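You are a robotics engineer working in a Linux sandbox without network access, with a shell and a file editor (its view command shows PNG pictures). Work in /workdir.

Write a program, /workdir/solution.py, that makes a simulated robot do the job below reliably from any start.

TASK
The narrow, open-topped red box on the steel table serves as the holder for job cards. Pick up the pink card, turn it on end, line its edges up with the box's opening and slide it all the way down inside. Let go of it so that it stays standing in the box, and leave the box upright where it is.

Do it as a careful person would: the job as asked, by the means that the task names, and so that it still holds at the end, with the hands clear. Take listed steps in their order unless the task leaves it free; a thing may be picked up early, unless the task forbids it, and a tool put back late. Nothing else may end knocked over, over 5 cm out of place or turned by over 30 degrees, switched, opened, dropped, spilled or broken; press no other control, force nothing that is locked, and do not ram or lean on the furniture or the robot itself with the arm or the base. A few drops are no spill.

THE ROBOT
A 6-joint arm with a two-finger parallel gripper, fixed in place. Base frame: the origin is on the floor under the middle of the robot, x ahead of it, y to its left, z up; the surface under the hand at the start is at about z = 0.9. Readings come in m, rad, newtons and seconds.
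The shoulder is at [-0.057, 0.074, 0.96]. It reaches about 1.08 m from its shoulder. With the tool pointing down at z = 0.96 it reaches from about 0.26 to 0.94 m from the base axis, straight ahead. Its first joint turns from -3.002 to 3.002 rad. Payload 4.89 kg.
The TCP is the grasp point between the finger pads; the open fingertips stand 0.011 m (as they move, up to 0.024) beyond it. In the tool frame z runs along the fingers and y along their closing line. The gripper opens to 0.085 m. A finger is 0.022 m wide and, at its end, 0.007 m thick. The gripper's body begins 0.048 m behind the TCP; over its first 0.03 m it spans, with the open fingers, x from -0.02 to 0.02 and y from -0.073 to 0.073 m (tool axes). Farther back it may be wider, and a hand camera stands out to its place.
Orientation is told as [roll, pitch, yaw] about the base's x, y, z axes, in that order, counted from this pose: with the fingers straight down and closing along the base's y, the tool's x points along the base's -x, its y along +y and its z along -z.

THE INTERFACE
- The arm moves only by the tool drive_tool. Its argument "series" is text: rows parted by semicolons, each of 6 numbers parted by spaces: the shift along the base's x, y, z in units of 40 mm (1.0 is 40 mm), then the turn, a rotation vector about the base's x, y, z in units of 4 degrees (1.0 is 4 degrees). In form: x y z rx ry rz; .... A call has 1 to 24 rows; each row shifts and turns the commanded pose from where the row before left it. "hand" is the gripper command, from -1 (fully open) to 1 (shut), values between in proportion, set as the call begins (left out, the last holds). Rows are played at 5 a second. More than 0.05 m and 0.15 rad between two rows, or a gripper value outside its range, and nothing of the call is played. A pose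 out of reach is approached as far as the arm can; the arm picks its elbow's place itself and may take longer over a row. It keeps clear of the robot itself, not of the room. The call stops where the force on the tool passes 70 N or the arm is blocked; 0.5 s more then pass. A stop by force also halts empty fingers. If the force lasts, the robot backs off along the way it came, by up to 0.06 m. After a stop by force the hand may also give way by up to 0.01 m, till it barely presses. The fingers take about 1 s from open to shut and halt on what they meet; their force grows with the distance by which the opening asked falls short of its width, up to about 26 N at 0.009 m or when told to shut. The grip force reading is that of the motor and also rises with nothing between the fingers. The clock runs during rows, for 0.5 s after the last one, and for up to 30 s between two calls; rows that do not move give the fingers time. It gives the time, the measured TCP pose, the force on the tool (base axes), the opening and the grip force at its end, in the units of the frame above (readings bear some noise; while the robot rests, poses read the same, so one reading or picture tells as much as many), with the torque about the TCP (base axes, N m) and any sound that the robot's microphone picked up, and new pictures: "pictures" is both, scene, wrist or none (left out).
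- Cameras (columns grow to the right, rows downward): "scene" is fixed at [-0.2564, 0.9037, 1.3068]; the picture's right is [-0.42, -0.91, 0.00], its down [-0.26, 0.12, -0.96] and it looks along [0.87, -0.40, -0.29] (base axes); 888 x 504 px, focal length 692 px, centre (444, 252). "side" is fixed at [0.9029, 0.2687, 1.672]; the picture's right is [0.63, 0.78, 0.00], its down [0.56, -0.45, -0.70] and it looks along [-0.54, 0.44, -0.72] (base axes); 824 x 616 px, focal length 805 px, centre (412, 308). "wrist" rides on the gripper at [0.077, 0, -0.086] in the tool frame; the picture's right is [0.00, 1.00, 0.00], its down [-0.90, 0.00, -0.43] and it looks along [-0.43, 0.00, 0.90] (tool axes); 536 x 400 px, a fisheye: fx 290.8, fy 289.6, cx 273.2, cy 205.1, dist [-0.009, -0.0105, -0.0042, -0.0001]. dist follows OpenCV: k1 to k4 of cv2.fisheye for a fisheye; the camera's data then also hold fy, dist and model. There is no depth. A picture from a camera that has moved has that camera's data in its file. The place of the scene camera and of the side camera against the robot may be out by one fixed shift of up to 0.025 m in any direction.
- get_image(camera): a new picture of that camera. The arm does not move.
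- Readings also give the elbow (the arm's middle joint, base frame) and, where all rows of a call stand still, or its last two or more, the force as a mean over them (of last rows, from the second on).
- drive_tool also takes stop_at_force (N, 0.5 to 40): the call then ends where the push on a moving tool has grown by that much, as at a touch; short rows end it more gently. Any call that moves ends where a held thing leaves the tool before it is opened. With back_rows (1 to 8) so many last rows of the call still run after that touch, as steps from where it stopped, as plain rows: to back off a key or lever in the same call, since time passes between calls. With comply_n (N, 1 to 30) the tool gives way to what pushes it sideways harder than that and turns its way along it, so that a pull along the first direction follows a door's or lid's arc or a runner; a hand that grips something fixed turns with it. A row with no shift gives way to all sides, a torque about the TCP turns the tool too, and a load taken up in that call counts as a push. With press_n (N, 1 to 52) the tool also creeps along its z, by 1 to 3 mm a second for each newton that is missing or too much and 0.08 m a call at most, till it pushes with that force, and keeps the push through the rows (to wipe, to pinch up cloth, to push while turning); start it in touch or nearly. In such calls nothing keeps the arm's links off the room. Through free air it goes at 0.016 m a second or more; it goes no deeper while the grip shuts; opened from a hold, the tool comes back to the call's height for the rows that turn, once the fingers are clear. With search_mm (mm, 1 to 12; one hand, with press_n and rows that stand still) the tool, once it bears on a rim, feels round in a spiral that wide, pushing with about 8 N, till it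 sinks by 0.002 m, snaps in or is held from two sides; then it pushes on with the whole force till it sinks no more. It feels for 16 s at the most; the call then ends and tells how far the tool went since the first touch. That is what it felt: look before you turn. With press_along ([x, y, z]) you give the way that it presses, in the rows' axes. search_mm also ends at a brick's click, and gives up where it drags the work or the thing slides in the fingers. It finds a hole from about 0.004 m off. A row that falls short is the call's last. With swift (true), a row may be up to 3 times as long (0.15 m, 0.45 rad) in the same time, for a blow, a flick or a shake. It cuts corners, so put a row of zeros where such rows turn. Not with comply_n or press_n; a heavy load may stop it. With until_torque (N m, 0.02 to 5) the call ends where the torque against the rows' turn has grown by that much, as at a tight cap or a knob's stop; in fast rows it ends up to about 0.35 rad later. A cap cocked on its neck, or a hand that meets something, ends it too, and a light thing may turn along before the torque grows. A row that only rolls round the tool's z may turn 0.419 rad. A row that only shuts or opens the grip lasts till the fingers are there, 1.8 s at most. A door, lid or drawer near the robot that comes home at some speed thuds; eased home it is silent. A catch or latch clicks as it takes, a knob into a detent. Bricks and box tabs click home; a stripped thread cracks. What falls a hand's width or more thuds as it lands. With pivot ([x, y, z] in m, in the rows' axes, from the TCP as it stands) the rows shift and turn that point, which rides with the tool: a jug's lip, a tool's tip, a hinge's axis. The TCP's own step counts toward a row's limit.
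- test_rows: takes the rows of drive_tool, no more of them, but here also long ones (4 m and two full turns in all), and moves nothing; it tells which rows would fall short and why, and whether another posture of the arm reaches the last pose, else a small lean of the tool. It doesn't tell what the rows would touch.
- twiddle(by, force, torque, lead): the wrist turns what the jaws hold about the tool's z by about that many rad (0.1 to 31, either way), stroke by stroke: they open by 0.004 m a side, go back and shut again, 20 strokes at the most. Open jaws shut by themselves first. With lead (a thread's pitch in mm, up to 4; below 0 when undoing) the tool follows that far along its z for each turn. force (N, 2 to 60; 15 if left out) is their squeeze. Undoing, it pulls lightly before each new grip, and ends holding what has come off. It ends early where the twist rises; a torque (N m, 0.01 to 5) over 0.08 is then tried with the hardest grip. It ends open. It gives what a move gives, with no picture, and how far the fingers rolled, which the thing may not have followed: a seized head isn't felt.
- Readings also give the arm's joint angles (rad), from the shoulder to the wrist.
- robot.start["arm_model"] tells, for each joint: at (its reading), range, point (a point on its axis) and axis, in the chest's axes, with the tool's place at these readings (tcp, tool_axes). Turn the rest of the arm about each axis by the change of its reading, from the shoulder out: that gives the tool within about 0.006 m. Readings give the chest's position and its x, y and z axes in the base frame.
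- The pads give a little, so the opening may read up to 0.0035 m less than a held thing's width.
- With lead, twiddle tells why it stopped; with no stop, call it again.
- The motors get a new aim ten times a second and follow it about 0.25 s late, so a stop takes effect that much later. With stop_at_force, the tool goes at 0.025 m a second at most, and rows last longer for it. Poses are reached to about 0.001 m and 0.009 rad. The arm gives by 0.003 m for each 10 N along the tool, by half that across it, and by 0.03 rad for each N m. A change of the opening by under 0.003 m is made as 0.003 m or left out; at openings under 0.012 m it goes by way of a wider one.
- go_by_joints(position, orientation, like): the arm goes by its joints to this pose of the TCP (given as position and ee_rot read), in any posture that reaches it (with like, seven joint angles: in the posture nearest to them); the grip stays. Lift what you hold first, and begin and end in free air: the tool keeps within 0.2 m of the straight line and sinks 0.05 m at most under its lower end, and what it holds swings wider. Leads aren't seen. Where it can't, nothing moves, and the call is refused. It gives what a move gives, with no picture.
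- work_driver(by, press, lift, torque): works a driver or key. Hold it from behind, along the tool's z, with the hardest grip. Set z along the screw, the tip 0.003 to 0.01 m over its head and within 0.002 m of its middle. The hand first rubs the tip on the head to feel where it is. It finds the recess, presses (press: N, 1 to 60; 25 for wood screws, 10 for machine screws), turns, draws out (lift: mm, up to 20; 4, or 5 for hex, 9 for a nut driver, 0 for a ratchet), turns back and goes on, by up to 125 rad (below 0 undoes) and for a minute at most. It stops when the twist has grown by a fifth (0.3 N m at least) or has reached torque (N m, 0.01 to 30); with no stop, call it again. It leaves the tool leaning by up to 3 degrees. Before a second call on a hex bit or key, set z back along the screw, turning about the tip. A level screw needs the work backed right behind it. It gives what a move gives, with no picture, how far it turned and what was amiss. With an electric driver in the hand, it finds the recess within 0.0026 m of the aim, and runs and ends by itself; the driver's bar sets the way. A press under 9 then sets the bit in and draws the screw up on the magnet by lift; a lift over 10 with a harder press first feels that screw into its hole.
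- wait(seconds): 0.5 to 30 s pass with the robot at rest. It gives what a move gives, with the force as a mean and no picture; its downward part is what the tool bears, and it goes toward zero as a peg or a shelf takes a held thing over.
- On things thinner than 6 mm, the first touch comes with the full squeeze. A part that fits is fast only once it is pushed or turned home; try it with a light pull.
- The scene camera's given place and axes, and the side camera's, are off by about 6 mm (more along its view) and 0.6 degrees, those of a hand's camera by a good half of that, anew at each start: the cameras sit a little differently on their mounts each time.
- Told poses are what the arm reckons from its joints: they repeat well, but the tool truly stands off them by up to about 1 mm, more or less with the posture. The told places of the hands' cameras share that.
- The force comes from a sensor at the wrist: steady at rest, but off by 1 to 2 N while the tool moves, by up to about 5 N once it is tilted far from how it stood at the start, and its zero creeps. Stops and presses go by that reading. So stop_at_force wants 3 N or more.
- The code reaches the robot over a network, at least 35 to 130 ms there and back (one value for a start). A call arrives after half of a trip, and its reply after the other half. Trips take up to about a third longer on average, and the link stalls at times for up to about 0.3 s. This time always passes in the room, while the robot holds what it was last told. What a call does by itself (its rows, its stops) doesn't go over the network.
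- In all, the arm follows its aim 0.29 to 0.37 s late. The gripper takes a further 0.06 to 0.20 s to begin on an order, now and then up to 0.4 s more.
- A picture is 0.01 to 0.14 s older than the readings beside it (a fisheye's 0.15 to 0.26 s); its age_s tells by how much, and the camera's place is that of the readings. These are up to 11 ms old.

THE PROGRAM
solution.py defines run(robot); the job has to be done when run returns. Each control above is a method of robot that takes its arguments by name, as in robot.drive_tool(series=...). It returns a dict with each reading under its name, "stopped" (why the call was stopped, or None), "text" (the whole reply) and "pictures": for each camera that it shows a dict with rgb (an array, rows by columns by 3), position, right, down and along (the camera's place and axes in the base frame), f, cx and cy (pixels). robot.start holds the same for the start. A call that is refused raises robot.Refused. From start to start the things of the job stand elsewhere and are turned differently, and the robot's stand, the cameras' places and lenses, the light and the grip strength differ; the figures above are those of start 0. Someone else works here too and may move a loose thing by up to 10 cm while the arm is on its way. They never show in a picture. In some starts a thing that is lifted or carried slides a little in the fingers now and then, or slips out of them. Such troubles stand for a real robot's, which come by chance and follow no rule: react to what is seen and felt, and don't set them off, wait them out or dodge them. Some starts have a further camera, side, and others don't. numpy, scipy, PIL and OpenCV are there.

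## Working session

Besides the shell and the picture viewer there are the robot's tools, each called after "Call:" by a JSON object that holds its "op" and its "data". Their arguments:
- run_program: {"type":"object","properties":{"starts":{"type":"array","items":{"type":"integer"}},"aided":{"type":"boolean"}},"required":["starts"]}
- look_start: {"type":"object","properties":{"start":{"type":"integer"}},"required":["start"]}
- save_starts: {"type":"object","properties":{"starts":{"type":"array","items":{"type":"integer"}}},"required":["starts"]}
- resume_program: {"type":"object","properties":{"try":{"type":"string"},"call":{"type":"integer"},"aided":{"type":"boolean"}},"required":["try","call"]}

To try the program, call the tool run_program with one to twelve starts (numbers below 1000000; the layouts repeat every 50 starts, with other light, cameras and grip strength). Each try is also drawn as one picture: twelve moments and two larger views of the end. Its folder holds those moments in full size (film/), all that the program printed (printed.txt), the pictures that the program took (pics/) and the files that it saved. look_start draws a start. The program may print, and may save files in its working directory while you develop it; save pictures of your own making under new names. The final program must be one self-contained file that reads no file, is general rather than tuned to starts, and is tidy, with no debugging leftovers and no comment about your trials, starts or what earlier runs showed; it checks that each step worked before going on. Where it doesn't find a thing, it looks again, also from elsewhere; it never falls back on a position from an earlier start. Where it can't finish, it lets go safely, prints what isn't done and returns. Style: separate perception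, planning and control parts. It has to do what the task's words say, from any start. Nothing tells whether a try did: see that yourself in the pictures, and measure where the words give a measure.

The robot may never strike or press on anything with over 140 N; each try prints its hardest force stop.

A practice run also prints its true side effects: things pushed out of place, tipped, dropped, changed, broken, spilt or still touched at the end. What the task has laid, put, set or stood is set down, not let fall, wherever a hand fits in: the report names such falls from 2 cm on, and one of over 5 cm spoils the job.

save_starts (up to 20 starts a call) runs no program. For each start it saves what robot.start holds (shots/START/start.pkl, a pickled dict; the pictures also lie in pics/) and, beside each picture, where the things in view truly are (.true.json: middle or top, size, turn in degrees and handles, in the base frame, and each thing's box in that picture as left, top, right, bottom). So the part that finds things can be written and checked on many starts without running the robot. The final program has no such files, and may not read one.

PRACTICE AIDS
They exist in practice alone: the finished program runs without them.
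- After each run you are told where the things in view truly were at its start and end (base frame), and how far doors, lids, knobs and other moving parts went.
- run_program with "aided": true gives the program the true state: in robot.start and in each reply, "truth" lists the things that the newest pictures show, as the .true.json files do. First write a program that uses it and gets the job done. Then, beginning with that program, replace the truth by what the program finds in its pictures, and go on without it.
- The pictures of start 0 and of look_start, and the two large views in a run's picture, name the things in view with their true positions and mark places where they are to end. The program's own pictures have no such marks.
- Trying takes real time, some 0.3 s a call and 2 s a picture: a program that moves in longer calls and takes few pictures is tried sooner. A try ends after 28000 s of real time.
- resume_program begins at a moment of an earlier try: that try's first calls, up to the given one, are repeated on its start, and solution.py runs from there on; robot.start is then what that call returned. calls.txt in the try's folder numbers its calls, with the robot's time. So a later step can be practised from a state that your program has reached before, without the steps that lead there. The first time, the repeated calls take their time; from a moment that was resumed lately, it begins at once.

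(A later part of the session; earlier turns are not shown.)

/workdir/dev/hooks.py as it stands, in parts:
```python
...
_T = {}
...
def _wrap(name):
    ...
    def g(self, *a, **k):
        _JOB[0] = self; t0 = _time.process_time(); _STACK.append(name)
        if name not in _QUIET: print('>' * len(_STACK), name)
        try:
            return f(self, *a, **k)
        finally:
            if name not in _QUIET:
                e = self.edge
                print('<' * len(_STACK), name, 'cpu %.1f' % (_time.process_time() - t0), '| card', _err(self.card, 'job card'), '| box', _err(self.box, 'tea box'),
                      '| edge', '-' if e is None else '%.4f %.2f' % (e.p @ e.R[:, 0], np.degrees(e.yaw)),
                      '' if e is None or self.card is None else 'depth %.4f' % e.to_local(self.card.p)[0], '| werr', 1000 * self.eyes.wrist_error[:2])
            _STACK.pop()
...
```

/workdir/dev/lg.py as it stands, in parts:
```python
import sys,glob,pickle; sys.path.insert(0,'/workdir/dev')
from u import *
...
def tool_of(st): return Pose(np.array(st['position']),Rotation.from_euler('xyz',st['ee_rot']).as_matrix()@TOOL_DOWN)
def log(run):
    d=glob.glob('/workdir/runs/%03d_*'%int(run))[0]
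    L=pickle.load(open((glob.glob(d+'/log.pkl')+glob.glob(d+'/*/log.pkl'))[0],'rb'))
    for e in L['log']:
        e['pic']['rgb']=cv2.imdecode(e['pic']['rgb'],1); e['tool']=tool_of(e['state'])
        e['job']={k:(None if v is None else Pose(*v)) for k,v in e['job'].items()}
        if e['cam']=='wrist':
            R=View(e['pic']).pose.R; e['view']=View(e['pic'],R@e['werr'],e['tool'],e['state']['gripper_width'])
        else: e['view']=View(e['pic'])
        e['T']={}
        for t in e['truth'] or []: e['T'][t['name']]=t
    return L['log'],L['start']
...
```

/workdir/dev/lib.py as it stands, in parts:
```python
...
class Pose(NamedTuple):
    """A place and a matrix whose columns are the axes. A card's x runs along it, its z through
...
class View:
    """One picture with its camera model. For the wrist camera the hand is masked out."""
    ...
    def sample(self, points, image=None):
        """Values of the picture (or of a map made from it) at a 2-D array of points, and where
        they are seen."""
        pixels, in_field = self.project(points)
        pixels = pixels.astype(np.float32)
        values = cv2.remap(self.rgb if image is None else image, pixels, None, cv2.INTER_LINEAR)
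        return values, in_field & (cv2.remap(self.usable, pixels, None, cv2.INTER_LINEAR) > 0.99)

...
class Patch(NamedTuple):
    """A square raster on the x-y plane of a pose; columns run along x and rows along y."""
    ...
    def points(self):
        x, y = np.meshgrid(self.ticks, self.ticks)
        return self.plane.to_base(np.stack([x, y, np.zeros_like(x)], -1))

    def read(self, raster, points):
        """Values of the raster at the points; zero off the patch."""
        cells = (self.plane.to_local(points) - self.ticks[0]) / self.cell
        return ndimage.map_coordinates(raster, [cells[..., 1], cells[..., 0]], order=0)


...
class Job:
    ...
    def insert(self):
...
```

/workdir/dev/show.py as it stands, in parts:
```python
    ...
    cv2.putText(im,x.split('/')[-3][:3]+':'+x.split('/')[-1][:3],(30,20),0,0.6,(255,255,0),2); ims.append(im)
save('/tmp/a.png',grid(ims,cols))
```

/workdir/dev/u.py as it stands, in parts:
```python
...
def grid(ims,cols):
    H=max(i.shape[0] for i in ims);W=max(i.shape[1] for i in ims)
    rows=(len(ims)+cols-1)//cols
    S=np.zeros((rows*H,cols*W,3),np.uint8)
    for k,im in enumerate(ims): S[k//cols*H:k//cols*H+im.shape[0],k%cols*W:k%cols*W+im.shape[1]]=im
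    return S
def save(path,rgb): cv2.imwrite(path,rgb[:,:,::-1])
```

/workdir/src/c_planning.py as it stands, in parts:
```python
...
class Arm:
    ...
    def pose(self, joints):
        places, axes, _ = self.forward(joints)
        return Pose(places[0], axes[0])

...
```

Call:
{"op": "run_program", "data": {"starts": [51,52,53,54,55,56,57,58,60,61,62,65], "aided": true}}

```text
start 51: the program ran to its end; ended at 28 s after 20 calls; force stops 0; side effects: none; picture: runs/015_start51/film.png
truly, at the start (base frame, m): job card middle [0.299, 0.314, 0.901], turned -72.0 degrees; tea box top [0.53, 0.412, 0.903], turned 86.0 degrees; tea box middle [0.53, 0.412, 0.939], turned 86.0 degrees; type plate middle [0.6, 0.237, 0.902], turned 0.0 degrees
truly, at the end (base frame, m): job card middle [0.299, 0.314, 0.901], turned -72.0 degrees; tea box top [0.53, 0.412, 0.903], turned 86.0 degrees; tea box middle [0.53, 0.412, 0.939], turned 86.0 degrees; type plate middle [0.6, 0.237, 0.902], turned 0.0 degrees
      TRUE job card [0.299 0.314 0.901] yaw -72.0 tilt 0 [0.9, 0.902]
      TRUE tea box [0.53  0.412 0.903] yaw 86.0 tilt None None
> spot_things
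< spot_things cpu 2.0 | card err -2.0 -1.3 mm -0.4 deg | box err 10.6 -4.2 mm -0.1 deg | edge -  | werr [0. 0.]
    #2 t7.2 rows21  [0.2196, 0.3586, 1.0703] F [0.1, -0.1, -1.1] w 0.0851 0.0  
    #4 picture wrist
    #6 t13.5 rows21  [0.398, 0.3145, 1.0705] F [0.4, -1.0, 0.8] w 0.0851 0.1  
    #8 picture wrist
werr [0.0019 0.002  0.    ]
    #9 t16.3 rows4  [0.3178, 0.3151, 1.0703] F [0.8, -1.1, 0.4] w 0.0851 0.0  
    #11 picture wrist
    #13 t19.9 rows8  [0.5255, 0.3841, 1.1475] F [-0.2, 0.2, 0.3] w 0.0851 0.1  
    #15 picture wrist
    #16 t24.2 rows6 {'hand': 1.0} [0.5253, 0.3841, 1.1475] F [-0.4, 0.0, 0.1] w 0.0 23.0  
    #18 t26.8 rows8  [0.5039, 0.287, 1.1431] F [0.5, 0.4, 0.0] w 0.0 22.2  
    #20 picture wrist

start 52: the program ran to its end; ended at 46 s after 29 calls; force stops 0; side effects: none; picture: runs/015_start52/film.png
truly, at the start (base frame, m): job card middle [0.417, 0.57, 0.901], turned -99.0 degrees; tea box top [0.541, 0.905, 0.903], turned 20.0 degrees; type plate middle [0.53, 0.48, 0.902], turned 0.0 degrees; steel setting plate middle [0.448, 0.077, 0.909], turned -4.0 degrees; vernier caliper middle [0.534, 0.058, 0.92], turned 29.0 degrees; caliper slide middle [0.432, 0.011, 0.923], slid to 0.0 (shut 0.0, open 0.14)
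truly, at the end (base frame, m): job card middle [0.417, 0.57, 0.901], turned -99.0 degrees; tea box top [0.541, 0.905, 0.903], turned 20.0 degrees; tea box middle [0.541, 0.905, 0.939], turned 20.0 degrees
truly, parts that move: caliper slide slides from 0 (shut) to 140 (open) mm: 0 at the start, 0 to 0 on the way, 0 at the end
      TRUE job card [0.417 0.57  0.901] yaw -99.0 tilt 0 [0.9, 0.902]
      TRUE tea box [0.541 0.905 0.903] yaw 20.0 tilt None None
> spot_things
< spot_things cpu 1.8 | card err -2.7 1.2 mm 0.4 deg | box err -9.0 12.7 mm 4.5 deg | edge -  | werr [0. 0.]
    #2 t7.6 rows24  [0.3365, 0.5446, 1.0852] F [0.1, 0.9, -0.3] w 0.0853 0.1  
    #3 t9.3 rows5  [0.3179, 0.5703, 1.0711] F [0.6, 0.6, -0.5] w 0.0853 0.1  
    #5 picture wrist
    #7 t16.3 rows24  [0.4667, 0.5598, 1.0591] F [-0.4, 0.2, 0.2] w 0.0853 0.1  
    #8 t18.7 rows8  [0.5094, 0.5464, 1.0704] F [-0.5, -0.7, 0.5] w 0.0853 0.0  
    #10 picture wrist
werr [0.0006 0.0015 0.    ]
    #11 t21.5 rows4  [0.4292, 0.5466, 1.0707] F [0.5, -0.2, 0.5] w 0.0853 0.1  
    #13 picture wrist
    #14 t24.2 rows4  [0.3495, 0.5469, 1.0703] F [-0.6, -0.1, 0.2] w 0.0853 0.0  
    #16 picture wrist
    #17 t26.9 rows4  [0.2695, 0.5463, 1.0708] F [-0.8, -0.3, 0.2] w 0.0853 0.0  
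    #19 picture wrist
    #21 t31.3 rows11  [0.5101, 0.811, 1.1101] F [-1.5, -1.0, -0.7] w 0.0853 0.1  
    #23 picture wrist
    #24 t35.6 rows6 {'hand': 1.0} [0.5101, 0.811, 1.1102] F [-1.5, -1.1, -0.7] w 0.0 27.2  
    #26 t41.4 rows24  [0.4066, 0.8571, 1.0702] F [-0.5, 0.3, -1.0] w 0.0 26.8  
    #27 t44.5 rows12  [0.3487, 0.865, 1.0803] F [0.5, 1.5, -1.0] w 0.0 26.7  
    #29 picture wrist

start 53: the program ran to its end; ended at 32 s after 22 calls; force stops 0; side effects: none; picture: runs/015_start53/film.png
truly, at the start (base frame, m): job card middle [0.283, 0.598, 0.901], turned 121.0 degrees; tea box top [0.71, 0.724, 0.903], turned -141.0 degrees; steel setting plate middle [0.517, 0.127, 0.909], turned -4.0 degrees; caliper slide middle [0.501, 0.061, 0.923], slid to 0.0 (shut 0.0, open 0.14)
truly, at the end (base frame, m): job card middle [0.283, 0.598, 0.901], turned 121.0 degrees; tea box top [0.71, 0.724, 0.903], turned -141.0 degrees; tea box middle [0.71, 0.724, 0.939], turned -141.0 degrees; type plate middle [0.6, 0.529, 0.902], turned 0.0 degrees; fixture power switch middle [0.995, 0.65, 1.024], turned to 0.0 degrees (shut 0.0, open 90.0); fixture test button middle [0.995, 0.8, 1.02], slid to -0.0 (shut 0.0, open 0.005)
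truly, parts that move: caliper slide slides from 0 (shut) to 140 (open) mm: 0 at the start, 0 to 0 on the way, 0 at the end; fixture power switch turns from 0 (shut) to 90 (open) degrees: 0 at the start, 0 to 0 on the way, 0 at the end; fixture test button slides from 0 (shut) to 5 (open) mm: -0 at the start, -0 to -0 on the way, -0 at the end; arbor press lever turns from 0 (shut) to 85 (open) degrees: -0 at the start, -0 to -0 on the way, -0 at the end; front toggle clamp turns from 0 (shut) to 80 (open) degrees: -0 at the start, -0 to -0 on the way, -0 at the end
      TRUE job card [0.283 0.598 0.901] yaw 121.0 tilt 0 [0.9, 0.902]
      TRUE tea box [0.71  0.724 0.903] yaw -141.0 tilt None None
> spot_things
< spot_things cpu 1.5 | card err -1.6 -5.0 mm 0.1 deg | box err 15.2 16.4 mm 0.5 deg | edge -  | werr [0. 0.]
    #2 t7.2 rows24  [0.218, 0.565, 1.0886] F [-0.2, 1.7, 0.3] w 0.0853 0.0  
    #3 t8.9 rows5  [0.1857, 0.5926, 1.071] F [-0.6, 1.8, 1.1] w 0.0853 0.0  
    #5 picture wrist
    #7 t15.8 rows24  [0.3493, 0.606, 1.0628] F [-0.1, -1.0, -2.7] w 0.0853 0.0  
    #8 t17.5 rows5  [0.38, 0.6024, 1.0709] F [-0.4, -2.0, -2.6] w 0.0853 0.0  
    #10 picture wrist
werr [0.0034 0.0008 0.    ]
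    #11 t20.2 rows4  [0.2994, 0.6031, 1.0711] F [0.3, -2.3, -2.0] w 0.0853 0.0  
    #13 picture wrist
    #15 t24.8 rows13  [0.7034, 0.6337, 1.1101] F [-2.7, 0.1, -0.2] w 0.0853 0.1  
    #17 picture wrist
    #18 t29.0 rows6 {'hand': 1.0} [0.7032, 0.6339, 1.1101] F [-3.0, 0.2, -0.3] w 0.0 24.6  
    #20 t31.0 rows6  [0.6438, 0.6091, 1.1204] F [-1.2, 2.0, 1.3] w 0.0 24.7  
    #22 picture wrist

start 54: the program ran to its end; ended at 40 s after 31 calls; force stops 0; side effects: none; picture: runs/015_start54/film.png
truly, at the start (base frame, m): job card middle [0.479, 0.494, 0.901], turned -166.0 degrees; tea box top [0.706, 0.519, 0.903], turned -10.0 degrees; type plate middle [0.6, 0.394, 0.902], turned 0.0 degrees; tea box middle [0.706, 0.519, 0.939], turned -10.0 degrees; steel setting plate middle [0.517, -0.009, 0.909], turned -4.0 degrees; vernier caliper middle [0.603, -0.028, 0.92], turned 29.0 degrees
truly, at the end (base frame, m): job card middle [0.479, 0.494, 0.901], turned -166.0 degrees; tea box top [0.706, 0.519, 0.903], turned -10.0 degrees; tea box middle [0.706, 0.519, 0.939], turned -10.0 degrees; type plate middle [0.6, 0.394, 0.902], turned 0.0 degrees; fixture power switch middle [0.995, 0.65, 1.024], turned to 0.0 degrees (shut 0.0, open 90.0)
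truly, parts that move: fixture power switch turns from 0 (shut) to 90 (open) degrees: 0 at the start, 0 to 0 on the way, 0 at the end; arbor press lever turns from 0 (shut) to 85 (open) degrees: -0 at the start, -0 to -0 on the way, -0 at the end; fixture test button slides from 0 (shut) to 5 (open) mm: -0 at the start, -0 to -0 on the way, -0 at the end
      TRUE job card [0.479 0.494 0.901] yaw -166.0 tilt 0 [0.9, 0.902]
      TRUE tea box [0.706 0.519 0.903] yaw -10.0 tilt None None
> spot_things
< spot_things cpu 1.4 | card err 1.6 2.8 mm 0.4 deg | box err 27.6 42.8 mm -58.3 deg | edge -  | werr [0. 0.]
    #2 t7.0 rows24  [0.3958, 0.4833, 1.0749] F [0.5, 0.1, 2.0] w 0.0851 0.0  
    #3 t8.4 rows4  [0.384, 0.4965, 1.0703] F [0.5, 0.2, 2.3] w 0.0851 0.1  
    #5 picture wrist
    #7 t15.2 rows24  [0.5219, 0.4884, 1.0607] F [-0.8, 0.0, -0.3] w 0.0851 0.3  
    #8 t17.9 rows10  [0.5677, 0.4694, 1.0713] F [-1.0, 1.0, -0.6] w 0.0851 0.2  
    #10 picture wrist
werr [-0.0003 -0.0026  0.    ]
    #11 t20.5 rows4  [0.488, 0.4697, 1.0704] F [-0.3, -0.2, 0.0] w 0.0851 0.1  
    #13 picture wrist
    #14 t23.0 rows4  [0.4077, 0.4698, 1.071] F [-0.1, 0.5, -0.9] w 0.0851 0.1  
    #16 picture wrist
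    #17 t25.6 rows4  [0.3277, 0.4696, 1.0706] F [-0.6, 0.5, -0.9] w 0.0851 0.1  
    #19 picture wrist
    #20 t28.1 rows4  [0.2473, 0.4695, 1.0716] F [-0.1, 0.3, -0.7] w 0.0851 0.0  
    #22 picture wrist
    #24 t32.8 rows14  [0.6876, 0.5021, 1.1314] F [0.3, 1.9, 1.5] w 0.0851 0.0  
    #26 picture wrist
    #27 t36.9 rows6 {'hand': 1.0} [0.6876, 0.5021, 1.1314] F [0.2, 1.7, 1.8] w 0.0 16.2  
    #29 t39.3 rows8  [0.7846, 0.3697, 1.0682] F [-0.7, 3.9, 0.9] w 0.0 16.0  
    #31 picture wrist

start 55: the program ran to its end; ended at 41 s after 29 calls; force stops 0; side effects: none; picture: runs/015_start55/film.png
truly, at the start (base frame, m): job card middle [0.493, 0.241, 0.901], turned 144.0 degrees; tea box top [0.342, 0.514, 0.903], turned 8.0 degrees; type plate middle [0.6, 0.346, 0.902], turned 0.0 degrees; tea box middle [0.342, 0.514, 0.939], turned 8.0 degrees
truly, at the end (base frame, m): job card middle [0.493, 0.241, 0.901], turned 144.0 degrees; tea box top [0.342, 0.514, 0.903], turned 8.0 degrees; tea box middle [0.342, 0.514, 0.939], turned 8.0 degrees
truly, parts that move: caliper slide slides from 0 (shut) to 140 (open) mm: 0 at the start, 0 to 0 on the way, 0 at the end
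      TRUE job card [0.493 0.241 0.901] yaw 144.0 tilt 0 [0.9, 0.902]
      TRUE tea box [0.342 0.514 0.903] yaw 8.0 tilt None None
> spot_things
< spot_things cpu 1.4 | card err 1.4 0.4 mm 0.6 deg | box err 2.9 -0.5 mm 1.5 deg | edge -  | werr [0. 0.]
    #2 t7.1 rows24  [0.4126, 0.2223, 1.0815] F [-0.4, -0.3, -0.3] w 0.0851 0.0  
    #3 t8.4 rows3  [0.404, 0.2151, 1.0704] F [-0.5, -0.6, -0.1] w 0.0851 0.1  
    #5 picture wrist
    #7 t15.2 rows24  [0.586, 0.2441, 1.0713] F [-0.2, -0.5, 1.6] w 0.0851 0.0  
    #8 t16.1 rows1  [0.5858, 0.2441, 1.0713] F [-0.3, -0.3, 1.6] w 0.0851 0.0  
    #10 picture wrist
werr [ 0.0018 -0.0017  0.    ]
    #11 t18.8 rows4  [0.5053, 0.2436, 1.0711] F [0.5, -0.2, 1.3] w 0.0851 0.0  
    #13 picture wrist
    #14 t21.3 rows4  [0.4256, 0.2441, 1.0711] F [0.2, -0.4, 1.3] w 0.0851 0.0  
    #16 picture wrist
    #17 t23.9 rows4  [0.3461, 0.2434, 1.0706] F [0.5, -0.3, 1.1] w 0.0851 0.1  
    #19 picture wrist
    #21 t27.1 rows6  [0.4045, 0.4237, 1.111] F [-0.3, -0.6, 1.3] w 0.0851 0.0  
    #23 picture wrist
    #24 t31.3 rows6 {'hand': 1.0} [0.4049, 0.4235, 1.1109] F [-0.2, -1.0, 1.2] w 0.0 21.8  
    #26 t37.0 rows24  [0.2286, 0.4586, 1.0559] F [-0.5, -0.8, -0.6] w 0.0 22.1  
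    #27 t40.1 rows12  [0.1537, 0.462, 1.0682] F [-0.9, -0.9, -0.2] w 0.0 22.2  
    #29 picture wrist

start 56: the program ran to its end; ended at 50 s after 34 calls; force stops 0; side effects: none; picture: runs/015_start56/film.png
truly, at the start (base frame, m): job card middle [0.669, 0.093, 0.901], turned 126.0 degrees; tea box top [0.58, 0.614, 0.903], turned -167.0 degrees
truly, at the end (base frame, m): job card middle [0.669, 0.093, 0.901], turned 126.0 degrees; tea box top [0.58, 0.614, 0.903], turned -167.0 degrees; tea box middle [0.58, 0.614, 0.939], turned -167.0 degrees
truly, parts that move: caliper slide slides from 0 (shut) to 140 (open) mm: 0 at the start, 0 to 0 on the way, 0 at the end; arbor press lever turns from 0 (shut) to 85 (open) degrees: -0 at the start, -0 to -0 on the way, -0 at the end; fixture power switch turns from 0 (shut) to 90 (open) degrees: 0 at the start, 0 to 0 on the way, 0 at the end
      TRUE job card [0.669 0.093 0.901] yaw 126.0 tilt 0 [0.9, 0.902]
      TRUE tea box [0.58  0.614 0.903] yaw -167.0 tilt None None
> spot_things
< spot_things cpu 2.3 | card err -25.9 -1.9 mm 0.2 deg | box err -38.4 5.8 mm 3.4 deg | edge -  | werr [0. 0.]
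    #2 t8.1 rows24  [0.5531, 0.0645, 1.0707] F [-0.4, -1.3, -0.4] w 0.0851 0.0  
    #3 t9.0 rows1  [0.5534, 0.0644, 1.0706] F [-0.1, -1.2, -0.2] w 0.0851 0.1  
    #5 picture wrist
    #7 t15.5 rows21  [0.7596, 0.0667, 1.0706] F [-1.4, 0.7, -0.6] w 0.0851 0.1  
    #9 picture wrist
werr [-0.0019 -0.0018  0.    ]
    #10 t18.5 rows4  [0.6796, 0.0672, 1.0699] F [-0.7, 0.7, -0.6] w 0.0851 0.1  
    #12 picture wrist
    #13 t21.3 rows4  [0.5993, 0.0663, 1.0704] F [-0.6, 0.9, -0.7] w 0.0851 0.0  
    #15 picture wrist
    #16 t24.1 rows4  [0.5193, 0.0665, 1.0706] F [-0.7, 0.8, -0.9] w 0.0851 0.0  
    #18 picture wrist
    #19 t27.0 rows4  [0.4393, 0.0667, 1.0702] F [-0.6, 1.0, -0.7] w 0.0851 0.1  
    #21 picture wrist
    #22 t29.8 rows4  [0.359, 0.067, 1.0706] F [-0.9, 1.4, -0.8] w 0.0851 0.1  
    #24 picture wrist
    #26 t35.4 rows16  [0.5391, 0.5261, 1.1215] F [-1.4, -2.0, -0.7] w 0.0851 0.0  
    #28 picture wrist
    #29 t39.8 rows6 {'hand': 1.0} [0.5393, 0.5259, 1.1215] F [-1.3, -1.7, -0.9] w 0.0 17.1  
    #31 t45.8 rows24  [0.4254, 0.5937, 1.0368] F [0.5, -0.9, -0.7] w 0.0 17.1  
    #32 t49.1 rows13  [0.3418, 0.6188, 1.0635] F [1.1, -0.5, -2.0] w 0.0 16.8  
    #34 picture wrist

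start 57: the program ran to its end; ended at 50 s after 35 calls; force stops 0; side effects: none; picture: runs/015_start57/film.png
truly, at the start (base frame, m): job card middle [0.593, 0.369, 0.901], turned 21.0 degrees; tea box top [0.745, 0.527, 0.903], turned -20.0 degrees; type plate middle [0.6, 0.272, 0.902], turned 0.0 degrees
truly, at the end (base frame, m): job card middle [0.593, 0.369, 0.901], turned 21.0 degrees; tea box top [0.745, 0.527, 0.903], turned -20.0 degrees; tea box middle [0.745, 0.527, 0.939], turned -20.0 degrees; type plate middle [0.6, 0.272, 0.902], turned 0.0 degrees
truly, parts that move: arbor press lever turns from 0 (shut) to 85 (open) degrees: -0 at the start, -0 to -0 on the way, -0 at the end; fixture power switch turns from 0 (shut) to 90 (open) degrees: 0 at the start, 0 to 0 on the way, 0 at the end
      TRUE job card [0.593 0.369 0.901] yaw 21.0 tilt 0 [0.9, 0.902]
      TRUE tea box [0.745 0.527 0.903] yaw -20.0 tilt None None
> spot_things
< spot_things cpu 1.4 | card err -5.2 -2.4 mm -0.2 deg | box err -15.9 20.3 mm -1.9 deg | edge -  | werr [0. 0.]
    #2 t7.2 rows24  [0.4885, 0.3701, 1.0739] F [-0.3, -0.3, -0.4] w 0.0851 0.0  
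    #3 t8.3 rows2  [0.4925, 0.3659, 1.071] F [-1.0, 0.9, 0.1] w 0.0851 0.0  
    #5 picture wrist
    #7 t15.2 rows24  [0.6642, 0.3619, 1.0713] F [0.7, 0.3, -0.6] w 0.0851 0.0  
    #8 t17.3 rows7  [0.6862, 0.3471, 1.0712] F [-0.7, 0.6, -1.0] w 0.0851 0.2  
    #10 picture wrist
werr [0.0019 0.0025 0.    ]
    #11 t20.0 rows4  [0.6061, 0.3467, 1.0707] F [0.5, 0.8, -0.5] w 0.0851 0.0  
    #13 picture wrist
    #14 t22.6 rows4  [0.5256, 0.3469, 1.0707] F [0.1, 0.3, -0.9] w 0.0851 0.1  
    #16 picture wrist
    #17 t25.2 rows4  [0.4458, 0.3464, 1.0708] F [0.8, 1.0, -0.2] w 0.0851 0.0  
    #19 picture wrist
    #20 t27.9 rows4  [0.366, 0.3466, 1.0705] F [-0.3, 1.1, 0.0] w 0.0851 0.0  
    #22 picture wrist
    #23 t30.5 rows4  [0.2858, 0.3466, 1.0704] F [0.4, 0.7, -0.7] w 0.0851 0.1  
    #25 picture wrist
    #27 t35.1 rows13  [0.6825, 0.4881, 1.132] F [-0.1, 1.0, -0.7] w 0.0851 0.0  
    #29 picture wrist
    #30 t39.4 rows6 {'hand': 1.0} [0.6824, 0.4881, 1.132] F [-0.1, 1.0, -0.8] w 0.0 18.0  
    #32 t45.1 rows24  [0.6098, 0.5538, 1.0724] F [0.2, 0.3, -0.2] w 0.0 18.1  
    #33 t49.2 rows17  [0.5467, 0.5985, 1.0814] F [-0.4, 1.2, -1.4] w 0.0 18.0  
    #35 picture wrist

start 58: the program ran to its end; ended at 41 s after 25 calls; force stops 0; side effects: none; picture: runs/015_start58/film.png
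truly, at the start (base frame, m): job card middle [0.342, 0.367, 0.901], turned 120.0 degrees; tea box top [0.619, 0.521, 0.903], turned -165.0 degrees; steel setting plate middle [0.567, -0.068, 0.909], turned -4.0 degrees; vernier caliper middle [0.653, -0.087, 0.92], turned 29.0 degrees; caliper slide middle [0.551, -0.134, 0.923], slid to 0.0 (shut 0.0, open 0.14); type plate middle [0.65, 0.335, 0.902], turned 0.0 degrees
truly, at the end (base frame, m): job card middle [0.342, 0.367, 0.901], turned 120.0 degrees; tea box top [0.619, 0.521, 0.903], turned -165.0 degrees; tea box middle [0.619, 0.521, 0.939], turned -165.0 degrees; type plate middle [0.65, 0.335, 0.902], turned 0.0 degrees
truly, parts that move: caliper slide slides from 0 (shut) to 140 (open) mm: 0 at the start, 0 to 0 on the way, 0 at the end
      TRUE job card [0.342 0.367 0.901] yaw 120.0 tilt 0 [0.9, 0.902]
      TRUE tea box [0.619 0.521 0.903] yaw -165.0 tilt None None
> spot_things
< spot_things cpu 1.3 | card err 4.8 0.0 mm 0.2 deg | box err -2.4 -13.1 mm 1.4 deg | edge -  | werr [0. 0.]
    #2 t7.2 rows24  [0.2554, 0.3906, 1.071] F [0.0, -0.6, 0.0] w 0.0853 0.1  
    #4 picture wrist
    #6 t14.4 rows24  [0.4295, 0.3721, 1.0694] F [0.2, 0.3, 0.5] w 0.0853 0.0  
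    #7 t15.6 rows2  [0.4338, 0.3706, 1.0702] F [-0.2, 0.4, 0.6] w 0.0853 0.1  
    #9 picture wrist
werr [ 0.0001 -0.0041  0.    ]
    #10 t18.5 rows4  [0.3537, 0.3705, 1.0701] F [1.1, 0.3, 0.6] w 0.0853 0.1  
    #12 picture wrist
    #13 t21.4 rows4  [0.2739, 0.3705, 1.0703] F [0.6, 0.6, 0.5] w 0.0853 0.0  
    #15 picture wrist
    #17 t25.7 rows10  [0.589, 0.4624, 1.1415] F [-0.7, 0.4, -0.5] w 0.0853 0.0  
    #19 picture wrist
    #20 t29.9 rows6 {'hand': 1.0} [0.5889, 0.4626, 1.1414] F [-0.5, 0.8, -0.6] w 0.0 19.0  
    #22 t35.9 rows24  [0.5003, 0.5018, 1.0951] F [-0.1, -0.1, -0.3] w 0.0 19.2  
    #23 t39.7 rows15  [0.4414, 0.5121, 1.0994] F [0.2, -0.4, -0.5] w 0.0 18.5  
    #25 picture wrist

start 60: the program ran to its end; ended at 49 s after 35 calls; force stops 0; side effects: none; picture: runs/015_start60/film.png
truly, at the start (base frame, m): job card middle [0.598, -0.216, 0.901], turned 118.0 degrees; tea box top [0.786, 0.29, 0.903], turned 119.0 degrees; type plate middle [0.849, -0.17, 0.902], turned 0.0 degrees
truly, at the end (base frame, m): job card middle [0.598, -0.216, 0.901], turned 118.0 degrees; tea box top [0.786, 0.29, 0.903], turned 119.0 degrees; tea box middle [0.786, 0.29, 0.939], turned 119.0 degrees
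truly, parts that move: caliper slide slides from 0 (shut) to 140 (open) mm: 0 at the start, 0 to 0 on the way, 0 at the end; fixture test button slides from 0 (shut) to 5 (open) mm: -0 at the start, -0 to -0 on the way, -0 at the end
      TRUE job card [ 0.598 -0.216  0.901] yaw 118.0 tilt 0 [0.9, 0.902]
      TRUE tea box [0.786 0.29  0.903] yaw 119.0 tilt None None
> spot_things
< spot_things cpu 1.5 | card err -2.5 -2.0 mm -0.3 deg | box err 13.5 0.1 mm -0.2 deg | edge -  | werr [0. 0.]
    #2 t7.3 rows24  [0.5042, -0.2127, 1.0767] F [0.2, 1.6, -0.1] w 0.085 0.1  
    #3 t8.9 rows4  [0.4995, -0.2191, 1.0709] F [0.5, 1.7, -0.2] w 0.085 0.0  
    #5 picture wrist
    #7 t16.0 rows24  [0.6739, -0.2283, 1.0797] F [-0.4, -1.1, -0.1] w 0.085 0.0  
    #8 t17.8 rows5  [0.695, -0.2132, 1.0704] F [0.0, -1.2, 0.4] w 0.085 0.1  
    #10 picture wrist
werr [0.0022 0.002  0.    ]
    #11 t20.6 rows4  [0.615, -0.2134, 1.0699] F [0.3, -1.3, 0.4] w 0.085 0.0  
    #13 picture wrist
    #14 t23.4 rows4  [0.5347, -0.2136, 1.07] F [0.5, -1.1, 0.0] w 0.085 0.1  
    #16 picture wrist
    #17 t26.2 rows4  [0.4553, -0.213, 1.0705] F [0.4, -1.1, 0.4] w 0.085 0.2  
    #19 picture wrist
    #20 t28.9 rows4  [0.3748, -0.213, 1.0703] F [0.1, -1.2, 0.4] w 0.085 0.0  
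    #22 picture wrist
    #23 t31.7 rows4  [0.2947, -0.2129, 1.0707] F [0.5, -0.9, 0.1] w 0.085 0.0  
    #25 picture wrist
    #27 t38.9 rows24  [0.7372, 0.2263, 1.1294] F [0.1, 0.4, -0.8] w 0.085 0.0  
    #28 t40.0 rows2  [0.7393, 0.2419, 1.1309] F [0.1, 0.3, -0.9] w 0.085 0.1  
    #30 picture wrist
    #31 t44.4 rows6 {'hand': 1.0} [0.7394, 0.2418, 1.1309] F [0.1, 0.6, -0.7] w 0.0 28.4  
    #33 t47.4 rows10  [0.6565, 0.4318, 1.0642] F [2.5, 1.6, -1.2] w 0.0 28.4  
    #35 picture wrist

start 61: the program ran to its end; ended at 37 s after 25 calls; force stops 0; side effects: none; picture: runs/015_start61/film.png
truly, at the start (base frame, m): job card middle [0.345, 0.382, 0.901], turned -167.0 degrees; tea box top [0.41, 0.554, 0.903], turned 39.0 degrees; steel setting plate middle [0.517, -0.012, 0.909], turned -4.0 degrees; vernier caliper middle [0.603, -0.031, 0.92], turned 29.0 degrees; caliper slide middle [0.501, -0.078, 0.923], slid to 0.0 (shut 0.0, open 0.14); type plate middle [0.6, 0.39, 0.902], turned 0.0 degrees; tea box middle [0.41, 0.554, 0.939], turned 39.0 degrees
truly, at the end (base frame, m): job card middle [0.345, 0.382, 0.901], turned -167.0 degrees; tea box top [0.41, 0.554, 0.903], turned 39.0 degrees; tea box middle [0.41, 0.554, 0.939], turned 39.0 degrees; type plate middle [0.6, 0.39, 0.902], turned 0.0 degrees
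truly, parts that move: caliper slide slides from 0 (shut) to 140 (open) mm: 0 at the start, 0 to 0 on the way, 0 at the end
      TRUE job card [0.345 0.382 0.901] yaw -167.0 tilt 0 [0.9, 0.902]
      TRUE tea box [0.41  0.554 0.903] yaw 39.0 tilt None None
> spot_things
< spot_things cpu 1.3 | card err 1.0 -8.3 mm -0.1 deg | box err 2.0 17.0 mm -0.7 deg | edge -  | werr [0. 0.]
    #2 t7.1 rows24  [0.2543, 0.3979, 1.0701] F [1.0, 0.0, 0.4] w 0.0852 0.0  
    #4 picture wrist
    #6 t14.1 rows24  [0.4339, 0.389, 1.0698] F [-1.0, -1.6, -0.9] w 0.0852 0.0  
    #7 t15.2 rows2  [0.4433, 0.3859, 1.0713] F [-1.9, -1.6, -0.5] w 0.0852 0.1  
    #9 picture wrist
werr [0.0039 0.0005 0.    ]
    #10 t18.0 rows4  [0.3632, 0.3859, 1.0706] F [-1.8, -1.6, -1.0] w 0.0852 0.1  
    #12 picture wrist
    #13 t20.7 rows4  [0.2832, 0.3867, 1.0711] F [-1.9, -1.4, -1.6] w 0.0852 0.1  
    #15 picture wrist
    #17 t24.2 rows7  [0.4242, 0.519, 1.1411] F [-0.8, -0.7, -1.2] w 0.0852 0.0  
    #19 picture wrist
    #20 t28.6 rows6 {'hand': 1.0} [0.4236, 0.5193, 1.1409] F [-0.9, -0.5, -1.8] w 0.0 31.0  
    #22 t34.3 rows24  [0.2975, 0.4968, 1.1207] F [2.1, 0.9, -0.8] w 0.0 30.7  
    #23 t35.8 rows4  [0.2815, 0.4879, 1.1214] F [1.6, 1.0, -0.9] w 0.0 30.6  
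    #25 picture wrist

start 62: the program ran to its end; ended at 36 s after 26 calls; force stops 0; side effects: none; picture: runs/015_start62/film.png
truly, at the start (base frame, m): job card middle [0.422, 0.256, 0.901], turned -12.0 degrees; tea box top [0.569, 0.711, 0.903], turned 51.0 degrees; steel setting plate middle [0.596, 0.027, 0.909], turned -4.0 degrees; vernier caliper middle [0.682, 0.008, 0.92], turned 29.0 degrees; caliper slide middle [0.58, -0.039, 0.923], slid to 0.0 (shut 0.0, open 0.14); type plate middle [0.679, 0.43, 0.902], turned 0.0 degrees
truly, at the end (base frame, m): job card middle [0.422, 0.256, 0.901], turned -12.0 degrees; tea box top [0.569, 0.711, 0.903], turned 51.0 degrees; tea box middle [0.569, 0.711, 0.939], turned 51.0 degrees; type plate middle [0.679, 0.43, 0.902], turned 0.0 degrees
truly, parts that move: caliper slide slides from 0 (shut) to 140 (open) mm: 0 at the start, 0 to 0 on the way, 0 at the end
      TRUE job card [0.422 0.256 0.901] yaw -12.0 tilt 0 [0.9, 0.902]
      TRUE tea box [0.569 0.711 0.903] yaw 51.0 tilt None None
> spot_things
< spot_things cpu 1.6 | card err 0.8 -0.8 mm 0.2 deg | box err -11.8 -11.3 mm -0.5 deg | edge -  | werr [0. 0.]
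    #2 t6.5 rows20  [0.345, 0.3005, 1.0708] F [-0.5, -0.8, -1.0] w 0.0853 0.1  
    #4 picture wrist
    #6 t13.4 rows22  [0.5169, 0.2596, 1.0703] F [0.3, -0.2, -0.1] w 0.0853 0.1  
    #8 picture wrist
werr [ 0.0009 -0.0024  0.    ]
    #9 t16.2 rows4  [0.4365, 0.2601, 1.0705] F [1.0, -0.6, -0.2] w 0.0853 0.2  
    #11 picture wrist
    #12 t19.0 rows4  [0.3566, 0.2602, 1.0699] F [1.0, -0.3, -0.2] w 0.0853 0.1  
    #14 picture wrist
    #15 t21.8 rows4  [0.2765, 0.26, 1.0705] F [0.8, -0.7, -0.1] w 0.0853 0.0  
    #17 picture wrist
    #19 t26.8 rows14  [0.555, 0.6057, 1.121] F [1.1, 1.4, -1.0] w 0.0853 0.0  
    #21 picture wrist
    #22 t31.2 rows6 {'hand': 1.0} [0.555, 0.6056, 1.1209] F [1.2, 1.6, -1.0] w 0.0 23.1  
    #24 t34.4 rows11  [0.4304, 0.5774, 1.0999] F [0.2, 1.7, -2.0] w 0.0 22.9  
    #26 picture wrist

start 65: the program ran to its end; ended at 39 s after 24 calls; force stops 0; side effects: none; picture: runs/015_start65/film.png
truly, at the start (base frame, m): job card middle [0.339, 0.311, 0.901], turned 75.0 degrees; tea box top [0.343, 0.703, 0.903], turned 38.0 degrees; type plate middle [0.65, 0.447, 0.902], turned 0.0 degrees; steel setting plate middle [0.567, 0.044, 0.909], turned -4.0 degrees
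truly, at the end (base frame, m): job card middle [0.339, 0.311, 0.901], turned 75.0 degrees; tea box top [0.343, 0.703, 0.903], turned 38.0 degrees; tea box middle [0.343, 0.703, 0.939], turned 38.0 degrees
truly, parts that move: caliper slide slides from 0 (shut) to 140 (open) mm: 0 at the start, 0 to 0 on the way, 0 at the end
      TRUE job card [0.339 0.311 0.901] yaw 75.0 tilt 0 [0.9, 0.902]
      TRUE tea box [0.343 0.703 0.903] yaw 38.0 tilt None None
> spot_things
< spot_things cpu 1.7 | card err -0.5 -7.7 mm -0.4 deg | box err -11.5 -15.7 mm 1.6 deg | edge -  | werr [0. 0.]
    #2 t7.0 rows22  [0.2613, 0.3487, 1.0707] F [0.6, -3.1, -0.5] w 0.0852 0.0  
    #4 picture wrist
    #6 t13.7 rows22  [0.4411, 0.3162, 1.0703] F [1.0, 0.9, -1.1] w 0.0852 0.1  
    #8 picture wrist
werr [0.0069 0.0011 0.    ]
    #9 t16.6 rows4  [0.3612, 0.3163, 1.0703] F [1.6, 0.9, -1.1] w 0.0852 0.0  
    #11 picture wrist
    #12 t19.3 rows4  [0.2806, 0.3166, 1.07] F [1.3, 0.1, -1.2] w 0.0852 0.1  
    #14 picture wrist
    #16 t23.3 rows9  [0.391, 0.5965, 1.1107] F [1.4, 1.9, 1.8] w 0.0852 0.0  
    #18 picture wrist
    #19 t27.7 rows6 {'hand': 1.0} [0.391, 0.5964, 1.111] F [1.7, 2.9, 1.5] w 0.0 21.3  
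    #21 t33.4 rows24  [0.2515, 0.6134, 1.034] F [1.4, 0.2, 1.8] w 0.0 21.9  
    #22 t37.3 rows16  [0.1667, 0.5943, 1.0809] F [0.5, -1.5, 3.3] w 0.0 21.7  
    #24 picture wrist
```

```bash
cd /workdir; python3 - <<'E'
p='/workdir/dev/hooks.py'; s=open(p).read()
s=s.replace("_T = {}\n","""_T = {}
import builtins as _b
_F = [None]
def print(*a, **k):
    if _F[0] is None: _F[0] = open('dev.txt', 'w')
    _b.print(*a, **k, file=_F[0], flush=True)
    t = str(a[0]) if a else ''
    if t[:1] not in ' <>': _b.print(*a, **k)
""")
s=s.replace("    finally:\n        for e in _LOG:","    finally:\n        c = _T.get('job card')\n        if c: _b.print('END tilt', c.get('tilt'), c.get('foot_top_z'))\n        for e in _LOG:")
open(p,'w').write(s)
p='/workdir/dev/lg.py'; s=open(p).read()
s=s.replace("def log(run):\n    d=glob.glob('/workdir/runs/%03d_*'%int(run))[0]","def starts(run): return sorted(int(d.split('start')[-1]) for d in glob.glob('/workdir/runs/%03d_*'%int(run)))\ndef log(run,s='*'):\n    d=glob.glob('/workdir/runs/%03d_start%s'%(int(run),s))[0]")
open(p,'w').write(s)
E
cat > /tmp/t.py <<'E'
import sys; sys.path.insert(0,'/workdir/dev')
from lg import *
def flat(view,patch):
    c,s=view.sample(patch.points()); return np.log(c+10.0),s
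def agreement(a,b,patch):
    (A,sa),(B,sb)=flat(a,patch),flat(b,patch); s=(sa&sb).astype(np.float32)
    def blur(x,sig): return cv2.GaussianBlur(x*s,(0,0),sig/patch.cell)/(cv2.GaussianBlur(s,(0,0),sig/patch.cell)+1e-6)
    A,B=[np.tanh((blur(x.mean(-1),0.0012)-blur(x.mean(-1),0.006))/0.04) for x in (A,B)]
    n=2*blur(A*B,0.006)/(blur(A*A+B*B,0.006)+0.05)
    return n,s>0
ims=[]
for s in starts(15):
    L,S=log(15,s); W=[e for e in L if 'box' not in e['step']][1:]
    R=View(W[0]['pic']).pose.R; W[0]['view']=View(W[0]['pic'],R@W[1]['werr'],W[0]['tool'],0.085)
    card=W[-1]['job']['card']; P=Patch(Pose.flat(0.42,card.p[1],0,0.9),0.33,0.002)
    tot=np.zeros((len(P.ticks),)*2); cnt=tot.copy(); best=tot-1
    for a,b in zip(W,W[1:]):
        n,ok=agreement(a['view'],b['view'],P); tot+=n*ok; cnt+=ok; best=np.maximum(best,np.where(ok,n,-1))
    m=np.where(cnt>0,tot/np.maximum(cnt,1),0)
    im=np.zeros((*m.shape,3))
    for e in W:
        c,ok=e['view'].sample(P.points()); im=np.where(ok[...,None],c,im)
    g=np.repeat(np.clip(m,0,1)[...,None]*255,3,-1); g[cnt==0]=(0,0,90)
    ims+=[im.astype(np.uint8),g.astype(np.uint8)]
save('/tmp/a.png',grid(ims,6))
E
python3 /tmp/t.py
```

```text
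(no output)
```

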